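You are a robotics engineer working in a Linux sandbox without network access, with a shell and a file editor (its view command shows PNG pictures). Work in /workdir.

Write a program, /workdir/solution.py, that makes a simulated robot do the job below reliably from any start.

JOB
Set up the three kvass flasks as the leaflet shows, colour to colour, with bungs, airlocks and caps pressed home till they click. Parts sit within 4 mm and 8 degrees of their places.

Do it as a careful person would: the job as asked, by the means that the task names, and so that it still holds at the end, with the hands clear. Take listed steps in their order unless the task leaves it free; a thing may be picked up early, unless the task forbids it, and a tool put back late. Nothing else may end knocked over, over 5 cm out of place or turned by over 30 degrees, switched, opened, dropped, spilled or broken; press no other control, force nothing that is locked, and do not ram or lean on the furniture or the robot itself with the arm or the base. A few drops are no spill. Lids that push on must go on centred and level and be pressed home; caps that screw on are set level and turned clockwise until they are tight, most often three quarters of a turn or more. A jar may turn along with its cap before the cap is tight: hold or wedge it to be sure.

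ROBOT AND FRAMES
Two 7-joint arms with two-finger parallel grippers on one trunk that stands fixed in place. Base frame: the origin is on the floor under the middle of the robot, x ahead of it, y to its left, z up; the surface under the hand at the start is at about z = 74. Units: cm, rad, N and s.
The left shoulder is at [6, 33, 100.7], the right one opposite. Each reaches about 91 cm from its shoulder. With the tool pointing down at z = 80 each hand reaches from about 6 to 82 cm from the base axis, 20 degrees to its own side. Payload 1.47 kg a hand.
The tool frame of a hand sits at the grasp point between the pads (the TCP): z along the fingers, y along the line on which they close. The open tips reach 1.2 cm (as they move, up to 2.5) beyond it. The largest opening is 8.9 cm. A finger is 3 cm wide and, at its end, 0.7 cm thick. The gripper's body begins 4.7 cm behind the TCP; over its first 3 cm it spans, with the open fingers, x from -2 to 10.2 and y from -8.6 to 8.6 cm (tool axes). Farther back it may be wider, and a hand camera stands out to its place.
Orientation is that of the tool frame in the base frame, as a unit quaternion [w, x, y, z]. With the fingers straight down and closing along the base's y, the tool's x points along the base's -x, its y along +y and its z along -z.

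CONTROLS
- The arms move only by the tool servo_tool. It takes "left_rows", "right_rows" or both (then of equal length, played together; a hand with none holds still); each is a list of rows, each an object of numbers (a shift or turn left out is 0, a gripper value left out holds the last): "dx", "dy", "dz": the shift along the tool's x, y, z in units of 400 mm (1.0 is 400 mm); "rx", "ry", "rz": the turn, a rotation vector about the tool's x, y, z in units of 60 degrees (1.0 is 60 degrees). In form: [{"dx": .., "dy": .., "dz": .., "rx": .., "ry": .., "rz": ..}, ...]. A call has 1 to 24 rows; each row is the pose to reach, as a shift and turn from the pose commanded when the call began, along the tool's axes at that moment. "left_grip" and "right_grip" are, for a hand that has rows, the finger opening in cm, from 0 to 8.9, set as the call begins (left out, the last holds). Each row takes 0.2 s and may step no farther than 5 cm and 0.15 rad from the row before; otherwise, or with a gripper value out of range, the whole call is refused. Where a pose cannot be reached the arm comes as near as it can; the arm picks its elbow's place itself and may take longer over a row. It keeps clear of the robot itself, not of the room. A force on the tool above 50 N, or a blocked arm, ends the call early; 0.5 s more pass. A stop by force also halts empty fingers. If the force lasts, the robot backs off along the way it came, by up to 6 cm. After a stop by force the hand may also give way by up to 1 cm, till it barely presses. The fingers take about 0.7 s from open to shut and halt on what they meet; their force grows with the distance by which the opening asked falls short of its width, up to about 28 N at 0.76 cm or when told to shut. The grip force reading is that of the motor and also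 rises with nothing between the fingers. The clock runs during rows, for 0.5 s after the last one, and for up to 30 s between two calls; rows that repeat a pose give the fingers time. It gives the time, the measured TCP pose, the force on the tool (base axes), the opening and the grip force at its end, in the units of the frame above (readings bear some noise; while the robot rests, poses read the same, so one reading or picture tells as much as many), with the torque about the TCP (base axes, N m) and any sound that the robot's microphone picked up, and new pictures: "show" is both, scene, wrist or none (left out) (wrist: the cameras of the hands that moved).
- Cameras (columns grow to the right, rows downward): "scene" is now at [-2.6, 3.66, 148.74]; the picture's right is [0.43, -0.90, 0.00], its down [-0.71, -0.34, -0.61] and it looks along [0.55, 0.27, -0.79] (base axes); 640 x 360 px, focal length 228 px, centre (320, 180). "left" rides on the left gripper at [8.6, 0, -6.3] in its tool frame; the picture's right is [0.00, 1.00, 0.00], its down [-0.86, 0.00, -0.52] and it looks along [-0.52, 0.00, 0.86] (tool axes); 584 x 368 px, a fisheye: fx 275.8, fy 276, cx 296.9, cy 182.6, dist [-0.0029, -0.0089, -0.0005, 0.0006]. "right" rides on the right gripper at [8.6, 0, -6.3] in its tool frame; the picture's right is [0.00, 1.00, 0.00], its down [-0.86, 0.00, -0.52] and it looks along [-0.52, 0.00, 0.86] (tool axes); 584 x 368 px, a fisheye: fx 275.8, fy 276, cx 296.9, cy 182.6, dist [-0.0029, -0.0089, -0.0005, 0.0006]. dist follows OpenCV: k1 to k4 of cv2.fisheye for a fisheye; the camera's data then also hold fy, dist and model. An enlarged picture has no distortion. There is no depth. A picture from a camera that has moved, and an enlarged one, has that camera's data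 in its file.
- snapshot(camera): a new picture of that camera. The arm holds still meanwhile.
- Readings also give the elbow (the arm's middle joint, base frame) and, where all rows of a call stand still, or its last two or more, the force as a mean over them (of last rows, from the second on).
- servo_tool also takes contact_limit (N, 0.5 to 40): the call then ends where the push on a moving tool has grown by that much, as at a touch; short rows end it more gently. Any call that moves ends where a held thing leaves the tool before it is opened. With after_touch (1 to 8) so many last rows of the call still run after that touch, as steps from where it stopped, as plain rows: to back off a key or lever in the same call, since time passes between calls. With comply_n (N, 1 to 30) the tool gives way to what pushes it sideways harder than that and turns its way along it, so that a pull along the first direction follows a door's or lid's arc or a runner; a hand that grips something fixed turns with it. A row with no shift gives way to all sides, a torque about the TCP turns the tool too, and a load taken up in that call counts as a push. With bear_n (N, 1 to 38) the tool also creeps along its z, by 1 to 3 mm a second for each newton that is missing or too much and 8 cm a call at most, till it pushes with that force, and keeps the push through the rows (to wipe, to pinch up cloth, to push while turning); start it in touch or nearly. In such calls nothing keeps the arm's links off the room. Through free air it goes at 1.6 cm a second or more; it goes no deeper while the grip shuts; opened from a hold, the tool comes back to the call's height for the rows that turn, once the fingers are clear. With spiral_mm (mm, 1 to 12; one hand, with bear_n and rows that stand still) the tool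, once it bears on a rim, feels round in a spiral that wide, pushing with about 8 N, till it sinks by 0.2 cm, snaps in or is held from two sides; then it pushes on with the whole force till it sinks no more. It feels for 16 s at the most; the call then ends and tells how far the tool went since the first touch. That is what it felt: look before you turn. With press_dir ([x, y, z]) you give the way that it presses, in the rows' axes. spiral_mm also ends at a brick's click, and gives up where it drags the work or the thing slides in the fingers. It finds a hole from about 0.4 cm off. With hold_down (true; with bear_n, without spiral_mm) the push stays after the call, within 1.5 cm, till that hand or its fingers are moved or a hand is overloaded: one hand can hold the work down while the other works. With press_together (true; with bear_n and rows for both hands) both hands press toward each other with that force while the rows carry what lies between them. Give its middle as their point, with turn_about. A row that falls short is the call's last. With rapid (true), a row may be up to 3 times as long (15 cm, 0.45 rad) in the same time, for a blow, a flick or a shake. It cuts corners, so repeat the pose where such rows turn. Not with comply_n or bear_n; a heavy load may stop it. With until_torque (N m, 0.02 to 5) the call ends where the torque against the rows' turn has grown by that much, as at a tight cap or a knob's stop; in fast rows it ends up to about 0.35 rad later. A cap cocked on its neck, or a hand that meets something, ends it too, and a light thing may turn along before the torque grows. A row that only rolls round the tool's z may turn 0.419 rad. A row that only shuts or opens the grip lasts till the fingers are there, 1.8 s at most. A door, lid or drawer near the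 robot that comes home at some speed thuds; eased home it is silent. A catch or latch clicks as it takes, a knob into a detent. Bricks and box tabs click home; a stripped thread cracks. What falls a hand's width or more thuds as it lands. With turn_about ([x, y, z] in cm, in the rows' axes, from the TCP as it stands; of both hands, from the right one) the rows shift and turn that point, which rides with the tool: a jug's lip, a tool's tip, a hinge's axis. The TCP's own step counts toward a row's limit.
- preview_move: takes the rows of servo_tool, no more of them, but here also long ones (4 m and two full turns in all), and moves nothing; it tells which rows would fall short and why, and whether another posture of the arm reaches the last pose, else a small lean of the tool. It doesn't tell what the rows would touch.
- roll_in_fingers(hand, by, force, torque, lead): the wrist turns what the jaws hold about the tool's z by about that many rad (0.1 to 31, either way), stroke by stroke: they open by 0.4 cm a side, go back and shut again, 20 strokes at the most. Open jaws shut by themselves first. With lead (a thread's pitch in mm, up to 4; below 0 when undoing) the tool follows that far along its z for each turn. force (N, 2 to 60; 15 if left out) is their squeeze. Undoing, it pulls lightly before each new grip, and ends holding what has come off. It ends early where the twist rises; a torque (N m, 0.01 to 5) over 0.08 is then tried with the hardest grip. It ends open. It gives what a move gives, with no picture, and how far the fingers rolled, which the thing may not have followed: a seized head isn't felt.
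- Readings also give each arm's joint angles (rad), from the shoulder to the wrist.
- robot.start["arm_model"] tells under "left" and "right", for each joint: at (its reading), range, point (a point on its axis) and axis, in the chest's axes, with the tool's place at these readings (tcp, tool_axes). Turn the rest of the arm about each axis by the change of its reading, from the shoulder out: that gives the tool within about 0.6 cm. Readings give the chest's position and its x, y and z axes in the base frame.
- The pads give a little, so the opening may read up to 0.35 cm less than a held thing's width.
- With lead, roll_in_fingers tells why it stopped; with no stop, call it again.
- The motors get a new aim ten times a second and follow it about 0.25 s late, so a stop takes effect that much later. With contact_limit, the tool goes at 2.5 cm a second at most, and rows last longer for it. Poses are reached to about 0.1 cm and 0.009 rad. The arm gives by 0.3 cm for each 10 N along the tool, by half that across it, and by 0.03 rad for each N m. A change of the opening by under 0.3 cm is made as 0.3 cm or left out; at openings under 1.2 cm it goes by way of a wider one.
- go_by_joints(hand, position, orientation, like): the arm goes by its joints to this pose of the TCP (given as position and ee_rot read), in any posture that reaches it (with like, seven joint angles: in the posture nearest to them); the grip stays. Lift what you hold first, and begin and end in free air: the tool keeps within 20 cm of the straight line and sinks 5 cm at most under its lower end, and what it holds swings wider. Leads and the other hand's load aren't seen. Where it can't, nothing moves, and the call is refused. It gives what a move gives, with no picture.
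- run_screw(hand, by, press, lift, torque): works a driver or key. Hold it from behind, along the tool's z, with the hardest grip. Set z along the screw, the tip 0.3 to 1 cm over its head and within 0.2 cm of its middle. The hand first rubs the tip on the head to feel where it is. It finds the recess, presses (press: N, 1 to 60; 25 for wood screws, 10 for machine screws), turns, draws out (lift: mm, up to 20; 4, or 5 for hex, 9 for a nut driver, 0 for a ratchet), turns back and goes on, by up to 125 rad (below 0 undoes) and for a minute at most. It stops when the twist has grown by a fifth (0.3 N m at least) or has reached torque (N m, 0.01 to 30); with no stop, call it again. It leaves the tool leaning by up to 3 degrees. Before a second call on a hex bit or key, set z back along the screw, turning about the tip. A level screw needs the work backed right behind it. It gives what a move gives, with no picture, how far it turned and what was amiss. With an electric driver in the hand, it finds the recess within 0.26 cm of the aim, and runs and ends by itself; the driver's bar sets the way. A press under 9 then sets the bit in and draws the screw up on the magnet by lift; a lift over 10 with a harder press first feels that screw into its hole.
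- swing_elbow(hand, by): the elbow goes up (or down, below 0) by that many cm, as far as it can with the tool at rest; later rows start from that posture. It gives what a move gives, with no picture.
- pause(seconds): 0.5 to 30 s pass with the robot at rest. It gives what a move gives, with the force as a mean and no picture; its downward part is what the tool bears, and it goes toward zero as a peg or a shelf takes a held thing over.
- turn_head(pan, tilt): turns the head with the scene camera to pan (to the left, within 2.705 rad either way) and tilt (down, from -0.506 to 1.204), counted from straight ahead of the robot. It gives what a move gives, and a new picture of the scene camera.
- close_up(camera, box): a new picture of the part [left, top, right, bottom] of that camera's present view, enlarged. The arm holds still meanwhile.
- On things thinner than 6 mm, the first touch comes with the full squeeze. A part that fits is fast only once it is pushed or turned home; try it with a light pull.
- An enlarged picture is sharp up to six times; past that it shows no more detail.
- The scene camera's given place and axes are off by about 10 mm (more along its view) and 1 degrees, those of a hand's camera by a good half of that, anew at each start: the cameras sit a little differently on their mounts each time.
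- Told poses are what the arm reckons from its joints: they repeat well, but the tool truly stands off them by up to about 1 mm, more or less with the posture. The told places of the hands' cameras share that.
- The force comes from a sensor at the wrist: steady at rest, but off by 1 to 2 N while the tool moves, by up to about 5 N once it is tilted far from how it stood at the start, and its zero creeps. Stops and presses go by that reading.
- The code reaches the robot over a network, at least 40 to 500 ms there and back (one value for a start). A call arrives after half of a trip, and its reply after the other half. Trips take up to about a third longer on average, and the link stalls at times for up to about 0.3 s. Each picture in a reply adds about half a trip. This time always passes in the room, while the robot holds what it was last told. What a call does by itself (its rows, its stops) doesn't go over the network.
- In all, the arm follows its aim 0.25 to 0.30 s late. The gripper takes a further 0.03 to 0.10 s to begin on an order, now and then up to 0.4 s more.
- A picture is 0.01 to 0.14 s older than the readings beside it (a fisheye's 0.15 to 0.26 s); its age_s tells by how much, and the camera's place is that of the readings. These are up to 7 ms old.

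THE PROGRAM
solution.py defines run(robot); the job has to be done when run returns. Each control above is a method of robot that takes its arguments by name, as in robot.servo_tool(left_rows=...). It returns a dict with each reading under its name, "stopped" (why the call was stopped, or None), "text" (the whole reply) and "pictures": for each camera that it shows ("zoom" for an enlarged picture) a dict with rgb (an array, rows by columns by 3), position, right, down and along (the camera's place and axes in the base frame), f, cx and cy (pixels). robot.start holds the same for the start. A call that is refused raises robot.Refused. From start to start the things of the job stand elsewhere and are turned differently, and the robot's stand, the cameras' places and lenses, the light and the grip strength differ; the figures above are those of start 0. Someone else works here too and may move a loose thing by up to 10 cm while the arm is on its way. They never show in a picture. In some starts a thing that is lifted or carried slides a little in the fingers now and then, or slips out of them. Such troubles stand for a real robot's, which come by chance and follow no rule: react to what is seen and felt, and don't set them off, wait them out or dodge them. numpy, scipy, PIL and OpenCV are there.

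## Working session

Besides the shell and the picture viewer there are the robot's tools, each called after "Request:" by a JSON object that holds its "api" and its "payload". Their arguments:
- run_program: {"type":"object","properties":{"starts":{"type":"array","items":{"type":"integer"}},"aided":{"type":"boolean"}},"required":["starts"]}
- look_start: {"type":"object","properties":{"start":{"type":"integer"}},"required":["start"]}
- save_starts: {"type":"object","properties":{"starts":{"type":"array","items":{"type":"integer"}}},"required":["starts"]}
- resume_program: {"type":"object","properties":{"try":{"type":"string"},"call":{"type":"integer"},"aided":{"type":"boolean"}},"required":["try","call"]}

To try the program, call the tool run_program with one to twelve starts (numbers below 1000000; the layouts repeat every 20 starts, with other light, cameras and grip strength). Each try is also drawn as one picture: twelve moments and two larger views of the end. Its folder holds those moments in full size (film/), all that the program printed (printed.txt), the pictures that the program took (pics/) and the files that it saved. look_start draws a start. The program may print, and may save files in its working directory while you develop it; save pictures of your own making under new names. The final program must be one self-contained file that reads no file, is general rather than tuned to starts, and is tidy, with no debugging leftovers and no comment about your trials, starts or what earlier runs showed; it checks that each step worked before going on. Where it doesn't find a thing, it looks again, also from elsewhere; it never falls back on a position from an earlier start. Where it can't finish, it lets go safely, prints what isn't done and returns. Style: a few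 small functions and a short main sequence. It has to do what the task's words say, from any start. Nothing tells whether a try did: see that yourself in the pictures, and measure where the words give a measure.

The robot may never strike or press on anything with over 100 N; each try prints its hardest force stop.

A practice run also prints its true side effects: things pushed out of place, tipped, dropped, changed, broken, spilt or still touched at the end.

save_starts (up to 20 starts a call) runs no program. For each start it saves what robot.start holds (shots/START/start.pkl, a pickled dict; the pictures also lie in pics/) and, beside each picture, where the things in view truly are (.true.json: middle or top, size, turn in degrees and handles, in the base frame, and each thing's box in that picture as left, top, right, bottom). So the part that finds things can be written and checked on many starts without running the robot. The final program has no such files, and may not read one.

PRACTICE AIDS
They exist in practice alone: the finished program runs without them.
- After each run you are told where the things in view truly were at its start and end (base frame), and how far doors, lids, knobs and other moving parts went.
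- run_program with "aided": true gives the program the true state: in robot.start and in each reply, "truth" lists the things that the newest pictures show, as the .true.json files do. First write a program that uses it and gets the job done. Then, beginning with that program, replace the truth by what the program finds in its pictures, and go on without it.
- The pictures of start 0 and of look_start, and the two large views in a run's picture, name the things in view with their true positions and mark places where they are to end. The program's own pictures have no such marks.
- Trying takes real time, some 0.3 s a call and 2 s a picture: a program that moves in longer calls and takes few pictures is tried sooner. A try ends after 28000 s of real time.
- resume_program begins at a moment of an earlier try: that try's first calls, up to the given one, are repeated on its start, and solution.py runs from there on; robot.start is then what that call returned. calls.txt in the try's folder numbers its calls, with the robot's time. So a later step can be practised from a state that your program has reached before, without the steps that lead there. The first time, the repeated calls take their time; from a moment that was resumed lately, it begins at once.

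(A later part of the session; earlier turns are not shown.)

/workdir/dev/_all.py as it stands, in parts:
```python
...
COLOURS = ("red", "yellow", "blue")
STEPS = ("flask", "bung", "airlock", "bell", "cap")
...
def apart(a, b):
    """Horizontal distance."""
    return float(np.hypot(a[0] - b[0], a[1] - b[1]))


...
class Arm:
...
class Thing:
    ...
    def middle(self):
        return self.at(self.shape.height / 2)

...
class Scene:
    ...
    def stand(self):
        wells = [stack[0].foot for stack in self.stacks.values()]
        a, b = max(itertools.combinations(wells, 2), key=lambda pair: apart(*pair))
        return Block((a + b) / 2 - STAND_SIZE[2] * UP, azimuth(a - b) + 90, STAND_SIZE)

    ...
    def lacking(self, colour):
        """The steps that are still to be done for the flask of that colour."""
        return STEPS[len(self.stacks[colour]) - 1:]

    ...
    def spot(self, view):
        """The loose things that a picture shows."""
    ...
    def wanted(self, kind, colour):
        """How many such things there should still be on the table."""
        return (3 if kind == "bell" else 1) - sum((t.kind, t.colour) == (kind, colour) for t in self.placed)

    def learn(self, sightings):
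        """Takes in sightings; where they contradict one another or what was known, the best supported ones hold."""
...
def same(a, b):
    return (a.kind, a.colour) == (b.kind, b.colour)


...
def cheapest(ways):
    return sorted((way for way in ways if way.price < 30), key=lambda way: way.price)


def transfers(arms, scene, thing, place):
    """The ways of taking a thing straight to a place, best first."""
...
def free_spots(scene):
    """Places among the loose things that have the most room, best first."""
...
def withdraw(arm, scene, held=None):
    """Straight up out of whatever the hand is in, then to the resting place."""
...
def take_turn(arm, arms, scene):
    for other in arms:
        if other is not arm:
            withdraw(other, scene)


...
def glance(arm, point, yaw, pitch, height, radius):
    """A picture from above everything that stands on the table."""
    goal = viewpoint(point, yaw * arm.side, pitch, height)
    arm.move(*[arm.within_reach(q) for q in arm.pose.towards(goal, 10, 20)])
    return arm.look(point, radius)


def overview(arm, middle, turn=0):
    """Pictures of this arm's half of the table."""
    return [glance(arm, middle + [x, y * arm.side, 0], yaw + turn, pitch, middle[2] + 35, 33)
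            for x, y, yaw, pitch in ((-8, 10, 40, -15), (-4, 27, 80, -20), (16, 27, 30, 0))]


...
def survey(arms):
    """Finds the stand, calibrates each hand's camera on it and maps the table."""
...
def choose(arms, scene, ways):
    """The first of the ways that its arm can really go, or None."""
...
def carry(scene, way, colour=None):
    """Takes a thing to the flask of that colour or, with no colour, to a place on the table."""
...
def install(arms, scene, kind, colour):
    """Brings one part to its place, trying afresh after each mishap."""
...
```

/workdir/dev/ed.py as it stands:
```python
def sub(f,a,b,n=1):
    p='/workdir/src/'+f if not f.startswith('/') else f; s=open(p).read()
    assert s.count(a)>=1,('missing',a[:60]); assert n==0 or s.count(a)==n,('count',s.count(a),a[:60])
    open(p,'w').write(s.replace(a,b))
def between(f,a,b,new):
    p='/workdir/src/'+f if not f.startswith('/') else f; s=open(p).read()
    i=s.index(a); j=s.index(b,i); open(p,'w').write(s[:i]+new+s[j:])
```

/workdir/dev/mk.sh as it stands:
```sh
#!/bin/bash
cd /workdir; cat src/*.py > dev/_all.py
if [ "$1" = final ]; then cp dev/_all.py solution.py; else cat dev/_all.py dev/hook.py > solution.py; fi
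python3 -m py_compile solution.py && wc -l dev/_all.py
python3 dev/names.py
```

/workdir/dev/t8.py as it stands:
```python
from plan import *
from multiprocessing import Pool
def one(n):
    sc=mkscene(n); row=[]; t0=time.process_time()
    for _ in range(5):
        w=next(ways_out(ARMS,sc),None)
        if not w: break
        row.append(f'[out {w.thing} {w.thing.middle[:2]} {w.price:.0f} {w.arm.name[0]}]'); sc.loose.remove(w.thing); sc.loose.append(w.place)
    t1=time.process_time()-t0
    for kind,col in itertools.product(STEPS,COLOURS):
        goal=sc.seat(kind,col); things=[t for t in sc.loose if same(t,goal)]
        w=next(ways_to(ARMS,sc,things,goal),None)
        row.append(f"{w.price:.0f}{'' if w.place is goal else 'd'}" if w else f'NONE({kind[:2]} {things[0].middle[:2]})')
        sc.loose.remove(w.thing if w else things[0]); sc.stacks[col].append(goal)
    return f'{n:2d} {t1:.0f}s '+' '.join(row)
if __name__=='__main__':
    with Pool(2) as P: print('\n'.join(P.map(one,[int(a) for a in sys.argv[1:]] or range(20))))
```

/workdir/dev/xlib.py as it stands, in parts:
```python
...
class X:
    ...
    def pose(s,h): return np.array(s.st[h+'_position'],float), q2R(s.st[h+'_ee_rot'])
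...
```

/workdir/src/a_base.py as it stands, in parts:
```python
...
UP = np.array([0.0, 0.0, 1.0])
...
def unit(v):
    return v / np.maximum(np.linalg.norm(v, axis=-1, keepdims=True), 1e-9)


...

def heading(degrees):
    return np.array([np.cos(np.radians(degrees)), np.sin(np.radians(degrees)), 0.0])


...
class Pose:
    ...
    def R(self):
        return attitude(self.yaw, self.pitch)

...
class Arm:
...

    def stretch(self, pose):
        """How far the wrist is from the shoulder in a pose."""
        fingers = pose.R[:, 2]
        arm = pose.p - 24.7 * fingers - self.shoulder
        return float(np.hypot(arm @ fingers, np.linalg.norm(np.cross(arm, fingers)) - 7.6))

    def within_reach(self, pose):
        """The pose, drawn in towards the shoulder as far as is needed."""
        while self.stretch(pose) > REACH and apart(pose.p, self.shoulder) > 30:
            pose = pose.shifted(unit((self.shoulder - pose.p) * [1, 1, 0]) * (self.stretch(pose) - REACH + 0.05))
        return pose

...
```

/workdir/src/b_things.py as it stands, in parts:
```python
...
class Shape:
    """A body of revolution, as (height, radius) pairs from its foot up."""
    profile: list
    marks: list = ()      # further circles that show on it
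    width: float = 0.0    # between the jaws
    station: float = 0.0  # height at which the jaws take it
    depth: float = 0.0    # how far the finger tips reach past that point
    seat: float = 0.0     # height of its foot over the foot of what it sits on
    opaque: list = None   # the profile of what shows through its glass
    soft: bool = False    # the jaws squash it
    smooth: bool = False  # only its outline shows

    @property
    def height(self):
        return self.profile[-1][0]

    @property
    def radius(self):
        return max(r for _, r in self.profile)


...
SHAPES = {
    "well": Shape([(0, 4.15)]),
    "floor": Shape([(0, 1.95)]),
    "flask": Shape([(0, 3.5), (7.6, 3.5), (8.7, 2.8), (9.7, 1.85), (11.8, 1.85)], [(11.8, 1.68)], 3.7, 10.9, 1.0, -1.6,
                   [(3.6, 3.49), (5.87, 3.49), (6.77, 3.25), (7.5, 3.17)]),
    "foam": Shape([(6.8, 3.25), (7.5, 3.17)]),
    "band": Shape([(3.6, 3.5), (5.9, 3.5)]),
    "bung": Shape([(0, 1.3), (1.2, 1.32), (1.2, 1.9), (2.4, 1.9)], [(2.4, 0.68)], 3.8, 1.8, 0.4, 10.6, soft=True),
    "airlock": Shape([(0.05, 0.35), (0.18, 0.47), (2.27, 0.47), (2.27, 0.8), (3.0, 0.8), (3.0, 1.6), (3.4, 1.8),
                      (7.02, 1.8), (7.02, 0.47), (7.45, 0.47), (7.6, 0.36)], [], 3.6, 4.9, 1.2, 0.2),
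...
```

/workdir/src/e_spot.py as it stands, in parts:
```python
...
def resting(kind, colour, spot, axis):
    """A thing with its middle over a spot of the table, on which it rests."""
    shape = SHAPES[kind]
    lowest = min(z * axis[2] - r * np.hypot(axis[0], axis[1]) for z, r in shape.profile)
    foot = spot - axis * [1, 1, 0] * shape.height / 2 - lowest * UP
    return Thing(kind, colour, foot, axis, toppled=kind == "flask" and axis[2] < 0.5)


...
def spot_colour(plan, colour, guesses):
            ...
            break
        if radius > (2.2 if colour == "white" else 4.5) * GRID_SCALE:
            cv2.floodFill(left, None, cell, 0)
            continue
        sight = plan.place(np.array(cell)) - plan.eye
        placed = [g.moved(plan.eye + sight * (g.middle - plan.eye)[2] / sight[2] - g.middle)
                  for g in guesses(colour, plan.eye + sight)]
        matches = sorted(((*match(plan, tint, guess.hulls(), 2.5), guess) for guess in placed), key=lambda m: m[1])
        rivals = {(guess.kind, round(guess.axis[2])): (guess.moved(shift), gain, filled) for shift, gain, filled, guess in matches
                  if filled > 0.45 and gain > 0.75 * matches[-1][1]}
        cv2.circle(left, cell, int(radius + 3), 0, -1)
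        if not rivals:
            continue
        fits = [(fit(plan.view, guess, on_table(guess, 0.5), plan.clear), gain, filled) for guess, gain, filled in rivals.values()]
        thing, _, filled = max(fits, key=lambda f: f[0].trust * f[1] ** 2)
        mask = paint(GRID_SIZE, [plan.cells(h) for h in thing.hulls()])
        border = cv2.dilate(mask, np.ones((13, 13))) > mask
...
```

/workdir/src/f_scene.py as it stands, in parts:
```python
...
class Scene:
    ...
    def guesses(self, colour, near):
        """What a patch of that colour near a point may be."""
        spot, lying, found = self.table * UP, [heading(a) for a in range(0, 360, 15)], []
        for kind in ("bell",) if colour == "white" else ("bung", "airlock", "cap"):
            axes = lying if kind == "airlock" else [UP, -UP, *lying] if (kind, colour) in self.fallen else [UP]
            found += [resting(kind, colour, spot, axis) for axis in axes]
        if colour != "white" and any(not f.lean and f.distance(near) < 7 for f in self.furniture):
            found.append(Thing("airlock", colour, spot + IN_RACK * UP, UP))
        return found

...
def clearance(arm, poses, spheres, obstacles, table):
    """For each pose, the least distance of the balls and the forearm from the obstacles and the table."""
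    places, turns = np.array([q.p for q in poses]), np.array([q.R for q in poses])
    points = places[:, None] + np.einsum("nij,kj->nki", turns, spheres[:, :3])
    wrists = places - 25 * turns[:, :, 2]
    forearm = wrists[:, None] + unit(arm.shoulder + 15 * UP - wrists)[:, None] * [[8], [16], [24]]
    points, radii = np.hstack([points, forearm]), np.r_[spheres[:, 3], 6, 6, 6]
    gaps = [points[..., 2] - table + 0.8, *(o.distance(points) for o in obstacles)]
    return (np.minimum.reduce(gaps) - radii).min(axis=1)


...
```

```bash
cd /workdir && for r in 012_start0 016_start16 016_start17 016_start18 016_start9 020_start17; do echo "== $r"; cat runs/$r/printed.txt | head -8; grep -n -B3 -A1 "left the tool\|thud" runs/$r/log.txt | cut -c1-260 | head -14; done
```

```text
== 012_start0
red flask: it slipped out of the fingers
blue flask: it is gone from between the fingers
blue flask: it isn't where it was
All three flasks are set up.
22- 114.4    l {'contact_limit': 6} [30.63 39.76 86.32] F [0.1, -0.5, -0.3] gap 5.66 elbz 127.2 []
23- 115.7    v14 pick: red flask [30.64 39.7  79.88] tilt 0.0 tr 0.56 ERR [ 0.04 -0.1  -0.02] truetilt 0 moved [-0.01 -0.08  0.  ]
24- 119.8    l {'left_grip': 0.0} [30.64 39.76 86.33] F [-0.4, -0.3, -0.1] gap 3.76 elbz 127.08 []
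25: 121.4    l {} [30.63 39.74 90.31] F [-0.1, -0.6, -0.6] gap 0.0 elbz 125.91 ['stopped in row 3 (left hand): the held thing left the tool; the commanded pose is now the measured one']
26- 121.4 pick  (0.5s)
== 016_start16
blue flask: it slipped out of the fingers
yellow airlock: the arm didn't get through
yellow airlock: no way to take it there
yellow airlock: no way to take it there
yellow airlock: no way to take it there
yellow airlock: no way to take it there
yellow airlock: no way to take it there
yellow airlock: no way to take it there
47- 209.1    l {'contact_limit': 6} [31.19 13.34 86.35] F [0.2, 0.4, -0.2] gap 5.63 elbz 129.99 []
48- 210.5    v26 pick: blue flask [31.24 13.29 79.9 ] tilt 0.0 tr 0.61 ERR [-0.06 -0.01 -0.  ] truetilt 0 moved [-0.    0.01  0.  ]
49- 214.7    l {'left_grip': 0.0} [31.2  13.34 86.37] F [-0.2, 0.7, 0.7] gap 3.76 elbz 129.99 []
50: 216.1    l {} [31.21 13.28 90.35] F [0.2, 0.0, -0.5] gap 0.0 elbz 129.39 ['stopped in row 3 (left hand): the held thing left the tool']
51- 216.1 pick 
--
160- 588.2    r {} [41.39 -6.05 99.93] F [0.3, 0.0, 0.6] gap 3.47 elbz 129.2 ['right hand out of reach, approached as far as the arm can: row 3 (row 3: joint 3, 5 at its end (1 is at the shoulder); short by 1.4 cm and 0.122 rad)']
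161- 588.2 lay_down TROUBLE the arm didn't get through
162- 588.2 recover TROUBLE the arm didn't get through
163: 589.8    r {'right_grip': 8.9} [ 41.25  -6.07 101.01] F [0.3, 0.2, 0.8] gap 8.88 elbz 129.29 ['right hand out of reach, approached as far as the arm can: row 1 (row 1: joint 3, 5 at its end (1 is at the shoulder); short by 1.9 cm and 0.017 rad)', 'heard: 
164- 590.9    r {} [ 41.24  -6.08 101.01] F [0.3, 0.1, 0.8] gap 8.88 elbz 129.29 ['right hand out of reach, approached as far as the arm can: row 1 (row 1: joint 3, 5 at its end (1 is at the shoulder); short by 0.4 cm and 0.105 rad)']
== 016_start17
red flask: it slipped out of the fingers
yellow flask: it is gone from between the fingers
blue flask: it slipped out of the fingers
All three flasks are set up.
21- 120.8    l {'contact_limit': 6} [43.68 36.79 86.38] F [-0.4, 0.2, 0.1] gap 5.68 elbz 130.41 []
22- 122.1    v14 pick: red flask [43.68 36.72 79.94] tilt 0.0 tr 0.62 ERR [-0.02 -0.08  0.04] truetilt 0 moved [ 0.   -0.05  0.  ]
23- 126.0    l {'left_grip': 0.0} [43.69 36.79 86.4 ] F [0.2, 0.0, 0.3] gap 3.76 elbz 130.41 []
24: 127.4    l {} [43.68 36.72 90.39] F [-0.5, -0.2, 0.0] gap 0.0 elbz 130.41 ['stopped in row 3 (left hand): the held thing left the tool']
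25- 127.4 pick 
--
60- 276.4    l {'contact_limit': 6} [39.71 20.27 86.35] F [-0.5, 0.1, 0.4] gap 5.64 elbz 130.39 []
61- 277.7    v38 pick: blue flask [39.62 20.22 79.94] tilt 0.0 tr 0.60 ERR [-0.08 -0.08  0.04] truetilt 0 moved [-0.01 -0.04  0.  ]
62- 281.6    l {'left_grip': 0.0} [39.7  20.27 86.36] F [-0.7, 0.7, 0.8] gap 3.8 elbz 130.39 []
63: 283.0    l {} [39.7  20.25 90.42] F [-0.4, 0.3, 0.3] gap 0.0 elbz 130.21 ['stopped in row 3 (left hand): the held thing left the tool']
64- 283.0 pick 
== 016_start18
red flask: it slipped out of the fingers
red flask: the arm didn't get through
red flask: it is nowhere to be seen
red flask: it is nowhere to be seen
red flask: it is nowhere to be seen
red flask: it is nowhere to be seen
red flask: it is nowhere to be seen
red flask: it is nowhere to be seen
21- 121.4    l {'contact_limit': 6} [60.63 46.83 86.42] F [0.6, 0.2, -0.2] gap 5.68 elbz 125.1 []
22- 122.6    v14 pick: red flask [60.59 46.8  79.94] tilt 0.0 tr 0.56 ERR [-0.01 -0.1   0.04] truetilt 0 moved [-0.02 -0.06  0.  ]
23- 126.2    l {'left_grip': 0.0} [60.61 46.81 86.41] F [0.0, 0.3, 0.4] gap 3.81 elbz 125.08 []
24: 127.5    l {} [60.66 46.9  90.42] F [-0.2, -0.1, 0.6] gap 0.0 elbz 125.99 ['stopped in row 3 (left hand): the held thing left the tool']
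25- 127.5 pick 
--
30- 172.7    v21 pick: red flask [59.29 46.68 79.94] tilt 0.0 tr 0.53 ERR [-0.01 -0.12  0.04] truetilt 0 moved [-0.04 -0.04  0.  ]
31- 176.3    l {'left_grip': 0.0} [59.31 46.79 86.37] F [-0.3, 0.0, 0.4] gap 3.81 elbz 125.7 []
32- 177.6 pick 
33: 179.0    l {} [58.5  41.27 94.73] F [-0.2, -0.5, 0.1] gap 0.0 elbz 128.09 ['stopped in row 4 (left hand): the held thing left the tool']
34- 179.0 insert TROUBLE the arm didn't get through
== 016_start9
blue bung: it slipped out of the fingers
red airlock: the arm didn't get through
blue bell: no way to take it there
blue bell: no way to take it there
blue bell: no way to take it there
blue bell: no way to take it there
blue bell: no way to take it there
blue bell: no way to take it there
103- 397.3    r {'contact_limit': 6} [ 61.   -37.68  77.83] F [0.2, -0.3, 0.3] gap 5.05 elbz 123.3 []
104- 398.8    v44 pick: blue bung [ 61.02 -37.73  75.24] tilt 0.0 tr 0.93 ERR [0.02 0.07 0.04] truetilt 0 moved [0.01 0.02 0.  ]
105- 403.3    r {'right_grip': 0.0} [ 61.   -37.67  77.89] F [0.8, -0.4, 1.4] gap 3.25 elbz 123.3 []
106: 404.8    r {} [ 60.96 -37.67  81.9 ] F [0.4, -0.4, 0.0] gap 0.0 elbz 124.79 ['stopped in row 3 (right hand): the held thing left the tool']
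107- 404.8 pick 
== 020_start17
The blue bung: it slipped out of the fingers.
The blue bung: it isn't where it was.
The blue bung: it isn't where it was.
The blue bung: it isn't where it was.
The blue bung: it isn't where it was.
The blue bung: it won't go in.
The blue bung: it won't go in.
The blue bung: it won't go in.
103- 361.2    r {'contact_limit': 6} [ 59.32 -25.64  77.88] F [-0.9, 0.4, -0.6] gap 5.0 elbz 123.91 []
104- 362.5    v44 pick: blue bung [ 59.27 -25.65  75.23] tilt 0.0 tr 0.92 ERR [-0.03  0.05  0.03] truetilt 0 moved [0. 0. 0.]
105- 366.4    r {'right_grip': 0.0} [ 59.32 -25.64  77.93] F [-0.6, 0.4, 0.4] gap 3.36 elbz 123.91 []
106: 367.7    r {} [ 59.28 -25.67  81.86] F [-0.5, 0.2, -0.3] gap 0.0 elbz 125.31 ['stopped in row 3 (right hand): the held thing left the tool']
107- 367.7 pick 
```

```bash
cd /workdir && ls runs/020_start16/film runs/020_start16/pics | head -20; python3 - <<'E'
import cv2,glob
f=sorted(glob.glob('/workdir/runs/020_start16/film/*.png'))[-1]
im=cv2.imread(f); print(f,im.shape)
cv2.imwrite('/workdir/dev/m.png',im)
E
```

```text
runs/020_start16/film:
00_0s.png
01_38s.png
02_76s.png
03_128s.png
04_178s.png
05_246s.png
06_379s.png
07_527s.png
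08_685s.png
09_803s.png
10_940s.png
11_1093s.png

runs/020_start16/pics:
000_left.json
000_left.png
000_right.json
000_right.png
000_scene.json
/workdir/runs/020_start16/film/11_1093s.png (400, 640, 3)
```

View /workdir/dev/m.png

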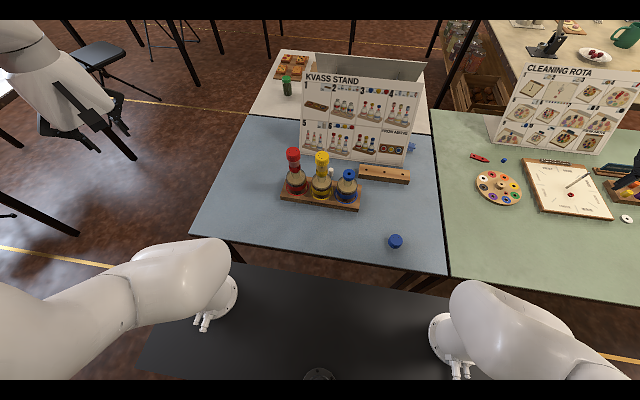

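```bash
cd /workdir && cp -r src src_v020 && cd dev && python3 - <<'E'
from ed import *
between('a_base.py','    def stretch(self, pose):','    def within_reach','''    def wrist(self, p, fingers):
        """Where the forearm ends, given the grasp point and the way in which the fingers point."""
        behind = p - 24.7 * fingers
        return behind + 7.6 * unit(np.cross(fingers, np.cross(self.shoulder - behind, fingers)))

    def stretch(self, pose):
        return float(np.linalg.norm(self.wrist(pose.p, pose.R[:, 2]) - self.shoulder))

''')
sub('f_scene.py','''    wrists = places - 25 * turns[:, :, 2]
    forearm = wrists[:, None] + unit(arm.shoulder + 15 * UP - wrists)[:, None] * [[8], [16], [24]]
    points, radii = np.hstack([points, forearm]), np.r_[spheres[:, 3], 6, 6, 6]
''','''    wrists = arm.wrist(places, turns[:, :, 2])
    forearm = wrists[:, None] + unit(arm.shoulder + 15 * UP - wrists)[:, None] * [[0], [6], [12], [18], [24]]
    points, radii = np.hstack([points, forearm]), np.r_[spheres[:, 3], 7, 6, 6, 6, 6]
''')
sub('a_base.py','''def heading(degrees):
    return np.array([np.cos(np.radians(degrees)), np.sin(np.radians(degrees)), 0.0])
''','''def heading(degrees, rise=0.0):
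    turn, rise = np.radians([degrees, rise])
    return np.array([np.cos(turn) * np.cos(rise), np.sin(turn) * np.cos(rise), np.sin(rise)])
''')
sub('b_things.py','''    soft: bool = False    # the jaws squash it
''','''    rises: tuple = (0,)   # the angles at which its axis rises when it lies on its side
    soft: bool = False    # the jaws squash it
''')
sub('b_things.py','''3.8, 1.8, 0.4, 10.6, soft=True),''','''3.8, 1.8, 0.4, 10.6,
                  rises=(0, 26), soft=True),''')
between('f_scene.py','        spot, lying, found = self.table','        if colour != "white" and any(','''        spot, found = self.table * UP, []
        for kind in ("bell",) if colour == "white" else ("bung", "airlock", "cap"):
            lying = [heading(a, rise) for a in range(0, 360, 15) for rise in SHAPES[kind].rises]
            axes = lying if kind == "airlock" else [UP, -UP, *lying] if (kind, colour) in self.fallen else [UP]
            found += [resting(kind, colour, spot, axis) for axis in axes]
''')
sub('e_spot.py','round(guess.axis[2]))','round(2 * guess.axis[2]))')
E
time python3 t8.py
```

```text
 0 0s 1 1 1 1 1 1 1 1 1 1 1 1 1 1 1
 1 0s 1 1 1 1 1 1 2 1 1 1 1 1 1 1 1
 2 0s 1 1 1 1 1 1 1 1 1 1 1 1 1 1 1
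 3 0s 1 1 1 1 2 1 1 1 1 1 1 1 1 1 2
 4 0s 1 1 1 1 1 1 1 2 3 1 1 1 1 1 1
 5 0s 1 1 1 1 1 1 1 2 1 1 1 1 1 1 1
 6 0s 1 1 1 1 1 1 1 2 1 1 1 1 1 1 1
 7 0s 1 1 1 1 1 1 1 1 1 1 1 1 1 1 1
 8 0s 1 1 1 1 1 1 1 4 3 1 1 3 2 1 1
 9 0s 1 2 1 1 1 1 1 1 3 1 1 1 1 1 1
10 0s 1 1 1 2 1 1 3 1 1 2 2 2 1 3 1
11 0s 1 1 1 2 1 1 5d 1 1 1 1 1 1 1 1
12 0s 1 1 1 1 1 1 2 1 1 1 1 2 1 1 1
13 18s [out blue airlock [70.5 -1.9] 9 r] 1 1 1 1 1 1 6d 1 1 1 1 1 1 2 1
14 0s 1 1 1 1 1 1 1 1 1 1 1 1 1 1 1
15 19s [out blue airlock [69.7  1.4] 6 r] 1 1 1 2 1 1 3 1 1 1 2 2 1 1 1
16 0s 1 1 1 1 1 1 2 1 1 1 1 1 1 1 1
17 19s [out blue airlock [66.8 -5.3] 7 l] 1 1 1 1 1 1 1 5d 1 1 1 1 1 1 1
18 0s 1 1 1 3 1 1 1 1 3 1 1 1 1 1 1
19 14s [out yellow airlock [73.6  3.9] 5 r] 1 1 1 2 1 1 4d 1 1 1 1 2 2 1 1
real	3m39.182s
user	6m50.605s
sys	0m0.237s
```

```bash
cd /workdir/dev && python3 - <<'E'
from ed import *
between('g_act.py','def overview(','def find_stand','''def overview(arm, middle, turn=0, outward=0):
    """Pictures of this arm's half of the table."""
    return [glance(arm, middle + [x, (y + outward) * arm.side, 0], yaw + turn, pitch, middle[2] + 35, 33)
            for x, y, yaw, pitch in ((-8, 10, 40, -15), (-4, 27, 80, -20), (16, 27, 30, 0))]


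''')
between('g_act.py','    for turn, arm in itertools.product((0, 45','    return [t for t in scene.loose if same(t, wanted) and t.trust]','''    rounds = (0, 0), (-15, 14), (45, 0), (100, 0)
    for (turn, outward), arm in itertools.product(rounds, sorted(arms, key=lambda a: -apart(a.p, a.rest.p))):
        if any(same(t, wanted) and t.trust for t in scene.loose):
            break
        if turn:
            scene.fallen.add((wanted.kind, wanted.colour))
        take_turn(arm, arms, scene)
        rise(arm, scene.table + 35)
        scene.learn([thing for view in overview(arm, scene.stand.foot, turn, outward) for thing in scene.spot(view)])
''')
E
cat > exp_flip.py <<'E'

def run(robot):
    arms = [Arm(robot, "left"), Arm(robot, "right")]
    scene = survey(arms)
    def get(kind,colour): return [t for t in scene.loose if (t.kind,t.colour)==(kind,colour) and t.upright][0]
    def put(thing,axes):
        ways=cheapest(w for spot in free_spots(scene) for a in axes for w in transfers(arms,scene,thing,resting(thing.kind,thing.colour,spot,a)))
        way=choose(arms,scene,ways[:20]); carry(scene,way); return scene.loose[-1]
    side=[heading(a) for a in range(0,360,45)]
    done=[]
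    for kind,colour,inv in (("cap","red",1),("bell","white",1),("bung","yellow",1),("cap","blue",0),("bell","white",0)):
        try:
            t=put(get(kind,colour),side)
            if inv: t=put(t,[-UP])
            done.append(t); scene.fallen.add((kind,colour))
        except Exception as e: print('laying',kind,colour,repr(e))
    for t in done: scene.loose.remove(t)
    for arm in arms:
        take_turn(arm,arms,scene); rise(arm,scene.table+35)
        scene.learn([thing for view in overview(arm, scene.stand.foot) for thing in scene.spot(view)])
    for t in scene.loose: print(t,t.middle.round(1),t.axis.round(2),round(t.trust,2))
    for kind, colour in itertools.product(STEPS, COLOURS * 2):
        if scene.lacking(colour)[:1] == (kind,):
            install(arms, scene, kind, colour)
    for arm in arms:
        withdraw(arm, scene)
    print({c:scene.lacking(c) for c in COLOURS})
E
cd /workdir && dev/mk.sh && cat dev/_all.py dev/exp_flip.py dev/hook.py > solution.py
```

```text
1424 dev/_all.py
unused: []
```

Request:
{"api": "run_program", "payload": {"starts": [0,2], "aided": true}}

```text
start 0: the program ran to its end; ended at 1835 s after 1008 calls; force stops 0; side effects: none; picture: runs/021_start0/film.png
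truly, at the start (base frame, cm): flask stand middle [45.1, 10.3, 75.4], turned -91.0 degrees; red kvass flask middle [30.6, 39.8, 79.9], turned 5.0 degrees; float bell middle [30.0, 4.3, 75.7], turned 96.0 degrees; yellow kvass flask middle [33.4, 26.0, 79.9], turned 164.0 degrees; float bell middle [28.4, -6.0, 75.7], turned 76.0 degrees; blue kvass flask middle [53.1, 38.6, 79.9], turned -135.0 degrees; float bell middle [32.0, 18.7, 75.7], turned 84.0 degrees; red bung middle [49.5, -22.8, 75.2], turned 33.0 degrees; red airlock middle [42.4, -16.0, 75.8], turned -76.0 degrees; red dust cap middle [35.3, -1.3, 75.2], turned 175.0 degrees; yellow bung middle [57.6, -27.2, 75.2], turned 118.0 degrees; yellow airlock middle [32.3, -13.7, 75.8], turned -102.0 degrees; yellow dust cap middle [33.2, -22.7, 75.2], turned -3.0 degrees; blue bung middle [51.2, -14.9, 75.2], turned 122.0 degrees; blue airlock middle [41.7, -24.2, 75.8], turned -19.0 degrees; blue dust cap middle [34.0, 13.6, 75.2], turned 6.0 degrees
truly, at the end (base frame, cm): flask stand middle [45.1, 10.3, 75.4], turned -91.0 degrees; red kvass flask middle [45.5, 19.1, 81.2], turned -39.0 degrees; float bell middle [45.5, 19.1, 92.4], turned 123.0 degrees; yellow kvass flask middle [45.1, 10.3, 81.2], turned 150.0 degrees; float bell middle [44.9, 1.7, 92.4], turned 127.0 degrees; blue kvass flask middle [45.0, 1.6, 81.2], turned -179.0 degrees; float bell middle [45.1, 10.2, 92.4], turned 67.0 degrees; red bung middle [45.5, 19.1, 87.1], turned -29.0 degrees; red airlock middle [45.5, 19.1, 89.9], turned -147.0 degrees; red dust cap middle [45.5, 19.1, 93.6], turned 148.0 degrees; yellow bung middle [45.1, 10.3, 87.1], turned -55.0 degrees; yellow airlock middle [45.1, 10.3, 89.9], turned 179.0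 degrees; yellow dust cap middle [45.1, 10.3, 93.6], turned 42.0 degrees; blue bung middle [45.0, 1.6, 87.1], turned 122.0 degrees; blue airlock middle [45.0, 1.6, 89.9], turned 152.0 degrees; blue dust cap middle [45.0, 1.6, 93.6], turned -71.0 degrees
yellow cap [ 33.1 -22.6  75.2] [0. 0. 1.] 0.72
red airlock [ 42.4 -15.9  75.8] [-0.97 -0.25  0.  ] 0.71
blue airlock [ 41.7 -24.1  75.8] [-0.32 -0.95  0.  ] 0.65
blue bung [ 51.2 -14.9  75.2] [0. 0. 1.] 0.66
white bell [37.3 -7.5 75.7] [ 0.  0. -1.] 0.87
red bung [ 49.5 -22.8  75.2] [0. 0. 1.] 0.53
white bell [30.2  4.1 75.7] [ 0.  0. -1.] 0.85
white bell [35.2 15.1 75.1] [-1.   -0.01  0.  ] 0.79
yellow airlock [ 32.2 -13.6  75.8] [ 0.98 -0.2   0.  ] 0.59
yellow flask [33.4 25.9 79.9] [0. 0. 1.] 0.81
yellow bung [35.1  6.3 75.2] [ 0.  0. -1.] 0.5
blue cap [32.7 -2.1 76.2] [-0.74  0.67  0.  ] 0.69
blue flask [53.  38.7 79.9] [0. 0. 1.] 0.78
red flask [30.6 39.9 79.9] [0. 0. 1.] 0.73
red cap [29.2 10.3 75.2] [ 0.  0. -1.] 0.41
The yellow bung: it isn't where it was.
The white bell: it is gone from between the fingers.
The white bell: the jaws didn't shut on it.
The white bell: it isn't where it was.
The white bell: the jaws didn't shut on it.
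The white bell: the jaws didn't shut on it.
The white bell: it isn't where it was.
{'red': (), 'yellow': (), 'blue': ()}

start 2: the program ran to its end; ended at 2212 s after 1073 calls; force stops 0; side effects: none; picture: runs/021_start2/film.png
truly, at the start (base frame, cm): flask stand middle [56.0, 14.6, 75.4], turned -87.0 degrees; red kvass flask middle [54.2, 35.7, 79.9], turned -84.0 degrees; float bell middle [56.2, 45.7, 75.7], turned 100.0 degrees; yellow kvass flask middle [71.9, 39.0, 79.9], turned 142.0 degrees; float bell middle [38.2, 28.0, 75.7], turned 101.0 degrees; blue kvass flask middle [43.4, 43.5, 79.9], turned -70.0 degrees; float bell middle [44.3, 32.2, 75.7], turned 34.0 degrees; red bung middle [37.9, -15.8, 75.2], turned -128.0 degrees; red airlock middle [44.4, 3.0, 75.8], turned -77.0 degrees; red dust cap middle [45.0, -19.1, 75.2], turned 60.0 degrees; yellow bung middle [68.6, 5.9, 75.2], turned -176.0 degrees; yellow airlock middle [53.4, -10.6, 75.8], turned -122.0 degrees; yellow dust cap middle [42.5, 20.4, 75.2], turned -125.0 degrees; blue bung middle [36.2, 3.3, 75.2], turned -154.0 degrees; blue airlock middle [53.5, -22.9, 75.8], turned -21.0 degrees; blue dust cap middle [41.4, 11.8, 75.2], turned -157.0 degrees
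truly, at the end (base frame, cm): flask stand middle [56.0, 14.6, 75.4], turned -87.0 degrees; red kvass flask middle [55.8, 23.3, 81.2], turned -99.0 degrees; float bell middle [35.1, 28.8, 75.0], turned 124.0 degrees; yellow kvass flask middle [56.1, 14.6, 81.2], turned 127.0 degrees; float bell middle [44.1, -4.7, 75.0], turned 150.0 degrees; blue kvass flask middle [56.5, 5.7, 81.2], turned -114.0 degrees; float bell middle [55.7, 23.3, 92.4], turned 21.0 degrees; red bung middle [55.8, 23.3, 87.1], turned -81.0 degrees; red airlock middle [55.8, 23.3, 89.9], turned -108.0 degrees; red dust cap middle [55.8, 23.3, 93.6], turned -162.0 degrees; yellow bung middle [56.1, 14.6, 87.1], turned -61.0 degrees; yellow airlock middle [56.1, 14.6, 89.9], turned -147.0 degrees; yellow dust cap middle [42.5, 20.4, 75.2], turned -125.0 degrees; blue bung middle [56.5, 5.7, 87.1], turned -138.0 degrees; blue airlock middle [56.5, 5.7, 89.9], turned -123.0 degrees; blue dust cap middle [40.5, 6.5, 76.2], turned 0.0 degrees
laying cap red Trouble('the arm was stopped on its way')
laying bung yellow AttributeError("'NoneType' object has no attribute 'arm'")
blue airlock [ 53.4 -22.9  75.9] [0.35 0.94 0.  ] 0.62
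blue cap [40.5  6.6 76.2] [0.01 1.   0.  ] 0.79
yellow airlock [ 53.4 -10.6  75.9] [-0.85  0.52  0.  ] 0.6
red airlock [44.3  2.9 75.9] [0.75 0.66 0.  ] 0.66
white bell [44.2 32.3 75.8] [0. 0. 1.] 0.92
blue bung [36.3  3.4 75.3] [0. 0. 1.] 0.67
white bell [48.1 -3.5 75.8] [0. 0. 1.] 0.88
white bell [44.  26.7 75.1] [-1.    0.01  0.  ] 0.82
yellow cap [42.5 20.4 75.3] [0. 0. 1.] 0.78
red bung [ 38.  -15.6  75.3] [0. 0. 1.] 0.64
red cap [40.4 -4.4 75.3] [ 0.  0. -1.] 0.63
red flask [54.3 35.7 80. ] [0. 0. 1.] 0.81
yellow flask [71.9 39.1 80. ] [0. 0. 1.] 0.79
blue flask [43.4 43.5 80. ] [0. 0. 1.] 0.71
yellow bung [ 44.  -11.4  76. ] [-1.  0.  0.] 0.6
The blue airlock: the fingers met something.
The white bell: the jaws didn't shut on it.
The white bell: the jaws didn't shut on it.
The white bell: the jaws didn't shut on it.
The white bell: it isn't where it was.
The white bell: it is gone from between the fingers.
The white bell: it isn't where it was.
The white bell: the jaws didn't shut on it.
The white bell: the jaws didn't shut on it.
The white bell: it is gone from between the fingers.
The white bell: the jaws didn't shut on it.
The white bell: it isn't where it was.
The white bell: it isn't where it was.
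The white bell: the jaws didn't shut on it.
The white bell: the jaws didn't shut on it.
The white bell: the jaws didn't shut on it.
The white bell: the jaws didn't shut on it.
The white bell: the jaws didn't shut on it.
The red cap: the fingers met something.
{'red': (), 'yellow': ('bell', 'cap'), 'blue': ('bell', 'cap')}
```

```bash
cd /workdir && grep -n "bell\|TROUBLE" runs/021_start0/log.txt | grep -v "^[0-9]*:       " | cut -c1-200 | sed 's/  */ /g' | head -70
```

```text
40: 249.9 choose == white bell right grasp [30.53 18.4 77.51] y-165 p-55 put [31.89 -0.43 76.64] y-45 p35 price 1.9 DETOUR
41: 261.0 v19 look_again: white bell [32.09 18.74 75.72] tilt 0.0 tr 1.00 ERR [0.09 0.04 0.02] truetilt 0 moved [ 0.06 -0.06 0. ]
43: 268.4 v20 pick: white bell [32.45 18.83 75.72] tilt 0.0 tr 0.57 ERR [0.45 0.13 0.02] truetilt 0 moved [0.36 0.09 0. ]
46: 283.1 measure_held v21 white bell [33.05 -1.67 80.18] tilt 85.7 tr 0.91 ERR [ 0.05 -0.07 -0.02] truetilt 83 slid [-0.01 -0.01 -0.11] 4deg gap 2.09
51: 290.5 choose == white bell right grasp [34.47 -3. 76.87] y-45 p-55 put [38.94 -7.69 77.58] y-180 p35 price 2.5 DETOUR
52: 299.2 v22 look_again: white bell [33. -1.39 75.08] tilt 90.0 tr 0.85 ERR [0. 0.01 0.08] truetilt 88 moved [-0.15 0.3 0. ]
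54: 306.5 v23 pick: white bell [32.98 -1.38 75.08] tilt 90.0 tr 0.70 ERR [-0.02 0.02 0.08] truetilt 88 moved [-0.03 0.01 0. ]
57: 321.3 measure_held v24 white bell [36.77 -7.79 80.6 ] tilt 174.3 tr 0.82 ERR [-0.23 -0.09 -0.2 ] truetilt 178 slid [-0.27 0.01 0.3 ] 6deg gap 1.94
93: 453.5 choose == white bell right grasp [27.06 -5.17 77.51] y-210 p-55 put [33.37 14.31 76.64] y0 p35 price 1.4 DETOUR
94: 472.7 v34 look_again: white bell [28.49 -6.06 75.72] tilt 0.0 tr 1.00 moved [ 0.08 -0.11 0. ]
96: 480.2 v35 pick: white bell [28.66 -6.28 75.72] tilt 0.0 tr 0.40 moved [ 0.17 -0.22 0. ]
101: 507.2 measure_held v36 white bell [35.09 14.17 80.11] tilt 90.2 tr 0.90 slid [-0.02 -0.02 0.07] 0deg gap 2.05
179: 840.1 pick TROUBLE it isn't where it was
274:1138.6 choose == white bell left grasp [30.03 4.23 78.32] y15 p0 put [45.34 19. 95.02] y45 p0 price 0.5 
275:1145.2 v101 look_again: white bell [29.99 4.29 75.72] tilt 0.0 tr 0.90 ERR [-0.01 -0.01 0.02] truetilt 0 moved [-0.03 0.06 0. ]
277:1152.7 v102 pick: white bell [29.98 4.25 75.72] tilt 0.0 tr 0.90 ERR [-0.02 -0.05 0.02] truetilt 0 moved [-0.01 -0.04 0. ]
280:1163.7 measure_held v103 white bell [ 45.38 18.97 100.78] tilt 0.1 tr 0.85 ERR [-0.02 -0.03 -0.02] truetilt 0 slid [-0.03 -0. 0.04] 0deg gap 2.09
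282:1168.8 measure_held v105 white bell [45.43 19.07 96.48] tilt 0.1 tr 0.88 ERR [-0.07 -0.03 0.08] truetilt 0 slid [ 0.01 0. -0.01] 0deg gap 2.09
285:1178.0 v106 put_in_place: white bell [45.51 19.07 92.4 ] tilt 0.0 tr 0.97 ERR [ 0.01 -0.03 -0. ] truetilt 0 moved [ 0.06 -0.03 -0.03]
287:1185.5 choose == white bell right grasp [33.15 15.11 77.18] y1 p33 put [46.56 8.86 94.48] y-45 p-57 price 2.9 
288:1194.1 v107 look_again: white bell [35.08 15.08 75.08] tilt 90.0 tr 0.82 ERR [-0.02 -0.02 0.08] truetilt 88 moved [-0.13 -0.05 0. ]
290:1201.4 v108 pick: white bell [34.84 14.91 75.08] tilt 90.0 tr 0.52 ERR [-0.26 -0.19 0.08] truetilt 88 moved [-0.24 -0.16 0. ]
291:1201.4 pick TROUBLE it is gone from between the fingers
292:1201.4 choose == white bell right grasp [39.57 -8.83 76.87] y-30 p-55 put [30.1 27.72 77.72] y30 p35 price 5.1 DETOUR
293:1225.9 v109 look_again: white bell [37.28 -7.59 75.72] tilt 180.0 tr 1.00 ERR [-0.02 0.01 0.02] truetilt 180 moved [-0.01 -0.07 0. ]
295:1233.2 v110 pick: white bell [37.28 -7.6 75.72] tilt 180.0 tr 1.00 ERR [-0.02 -0. 0.02] truetilt 180 moved [ 0. -0.02 0. ]
298:1248.7 measure_held v111 white bell [31.18 28.22 80.12] tilt 90.0 tr 0.97 ERR [-0.02 -0.08 -0.08] truetilt 90 slid [-0.03 -0. 0.01] 0deg gap 2.09
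301:1266.0 choose == white bell left grasp [33.92 29.92 76.87] y30 p-55 put [43.81 9.08 95.68] y45 p35 price 2.0 
302:1272.4 v112 look_again: white bell [30.95 28.56 75.08] tilt 90.0 tr 0.88 ERR [0.05 0.06 0.08] truetilt 88 moved [-0.15 0.27 0. ]
304:1279.7 v113 pick: white bell [30.91 28.54 75.08] tilt 90.0 tr 0.82 ERR [0.01 0.04 0.08] truetilt 88 moved [-0.04 -0.02 0. ]
306:1285.8 pick TROUBLE the jaws didn't shut on it
307:1303.9 choose == white bell right grasp [34.58 15.14 77.18] y2 p33 put [30.53 23.96 77.18] y30 p33 price 5.1 DETOUR
308:1312.5 v114 look_again: white bell [35.42 15.1 75.08] tilt 90.0 tr 0.82 ERR [0.32 0. 0.08] truetilt 88 moved [ 0.18 -0.07 0. ]
310:1319.8 v115 pick: white bell [35.15 14.85 75.08] tilt 90.0 tr 0.42 ERR [ 0.05 -0.25 0.08] truetilt 88 moved [-0.27 -0.25 0. ]
313:1329.2 measure_held v116 white bell [31.27 24.39 80.02] tilt 92.0 tr 0.79 ERR [ 0.47 0.19 -0.08] truetilt 89 slid [-0.12 -0.02 0.26] 2deg gap 1.94
316:1349.5 choose == white bell left grasp [33.92 25.92 76.87] y30 p-55 put [43.81 9.08 95.68] y45 p35 price 2.0 
317:1357.2 v117 look_again: white bell [30.76 24.11 75.08] tilt 90.0 tr 0.49 ERR [0.06 0.01 0.08] truetilt 88 moved [-0.34 -0.18 0. ]
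318:1357.2 pick TROUBLE it isn't where it was
319:1365.4 choose == white bell right grasp [27.91 22.46 76.87] y-150 p-55 put [43.39 2.51 95.68] y-30 p35 price 2.4 
320:1378.2 v118 look_again: white bell [30.84 24.14 75.08] tilt 90.0 tr 0.84 ERR [0.14 0.04 0.08] truetilt 88 moved [0.11 0.06 0. ]
322:1385.2 v119 pick: white bell [30.84 24.14 75.08] tilt 90.0 tr 0.94 ERR [0.14 0.04 0.08] truetilt 88 moved [-0. -0. 0.]
325:1400.9 measure_held v120 white bell [ 45.01 1.58 100.84] tilt 0.3 tr 0.80 ERR [ 0.11 -0.12 -0.06] truetilt 2 slid [-0.04 -0.04 0.08] 0deg gap 1.94
327:1406.1 measure_held v122 white bell [44.98 1.66 96.43] tilt 0.3 tr 0.81 ERR [ 0.08 -0.04 0.03] truetilt 2 slid [-0.01 0. 0.01] 0deg gap 1.94
330:1417.1 v123 put_in_place: white bell [44.93 1.64 92.38] tilt 0.0 tr 1.00 ERR [ 0.03 -0.06 -0.02] truetilt 0 moved [-0.02 0.01 -0.04]
332:1446.4 choose == white bell left grasp [32.14 31.18 76.87] y49 p-55 put [43.81 9.08 95.68] y45 p35 price 2.0 
333:1452.8 v127 look_again: white bell [29.94 28.69 75.08] tilt 90.0 tr 0.89 ERR [ 0.04 -0.01 0.08] truetilt 88 moved [-0.08 -0.02 0. ]
335:1460.4 v128 pick: white bell [29.92 28.69 75.08] tilt 90.0 tr 0.90 ERR [ 0.02 -0.01 0.08] truetilt 88 moved [-0.02 -0.01 0. ]
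337:1465.9 pick TROUBLE the jaws didn't shut on it
338:1484.2 choose == white bell left grasp [30.93 30.14 76.87] y63 p-55 put [43.81 9.08 95.68] y45 p35 price 1.4 
339:1494.9 v132 look_again: white bell [29.42 27.19 75.08] tilt 90.0 tr 0.89 ERR [ 0.02 -0.01 0.08] truetilt 88 moved [-0.03 -0.06 0. ]
341:1502.2 v133 pick: white bell [29.4 27.16 75.08] tilt 90.0 tr 0.98 ERR [-0. -0.04 0.08] truetilt 88 moved [-0.03 -0.03 0. ]
343:1508.0 pick TROUBLE the jaws didn't shut on it
345:1534.3 choose == white bell right grasp [28.03 23.28 76.87] y-110 p-55 put [43.35 10.8 95.68] y-15 p35 price 2.2 
346:1545.7 v137 look_again: white bell [29.19 26.54 75.08] tilt 90.0 tr 0.55 ERR [-0.01 0.04 0.08] truetilt 88 moved [0.07 0.2 0. ]
347:1545.7 pick TROUBLE it isn't where it was
348:1557.2 choose == white bell left grasp [30.32 29.6 76.87] y70 p-55 put [43.81 9.08 95.68] y45 p35 price 1.9 
349:1564.9 v138 look_again: white bell [29.2 26.51 75.08] tilt 90.0 tr 0.92 ERR [-0. 0.01 0.08] truetilt 88 moved [ 0. -0.03 0. ]
351:1572.1 v139 pick: white bell [29.19 26.45 75.08] tilt 90.0 tr 0.90 ERR [-0.01 -0.05 0.08] truetilt 88 moved [-0.01 -0.06 0. ]
354:1585.8 measure_held v140 white bell [ 45.07 10.4 100.99] tilt 0.3 tr 0.94 ERR [-0.03 -0. -0.01] truetilt 2 slid [-0.02 0.03 0.06] 0deg gap 1.86
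356:1590.9 measure_held v142 white bell [45.02 10.33 96.35] tilt 0.3 tr 0.92 ERR [ 0.02 0.03 -0.05] truetilt 2 slid [-0.02 0.01 0.01] 0deg gap 1.86
359:1600.5 v143 put_in_place: white bell [45.12 10.24 92.33] tilt 0.0 tr 0.93 ERR [ 0.02 0.04 -0.07] truetilt 0 moved [ 0.06 -0.01 -0.1 ]
```

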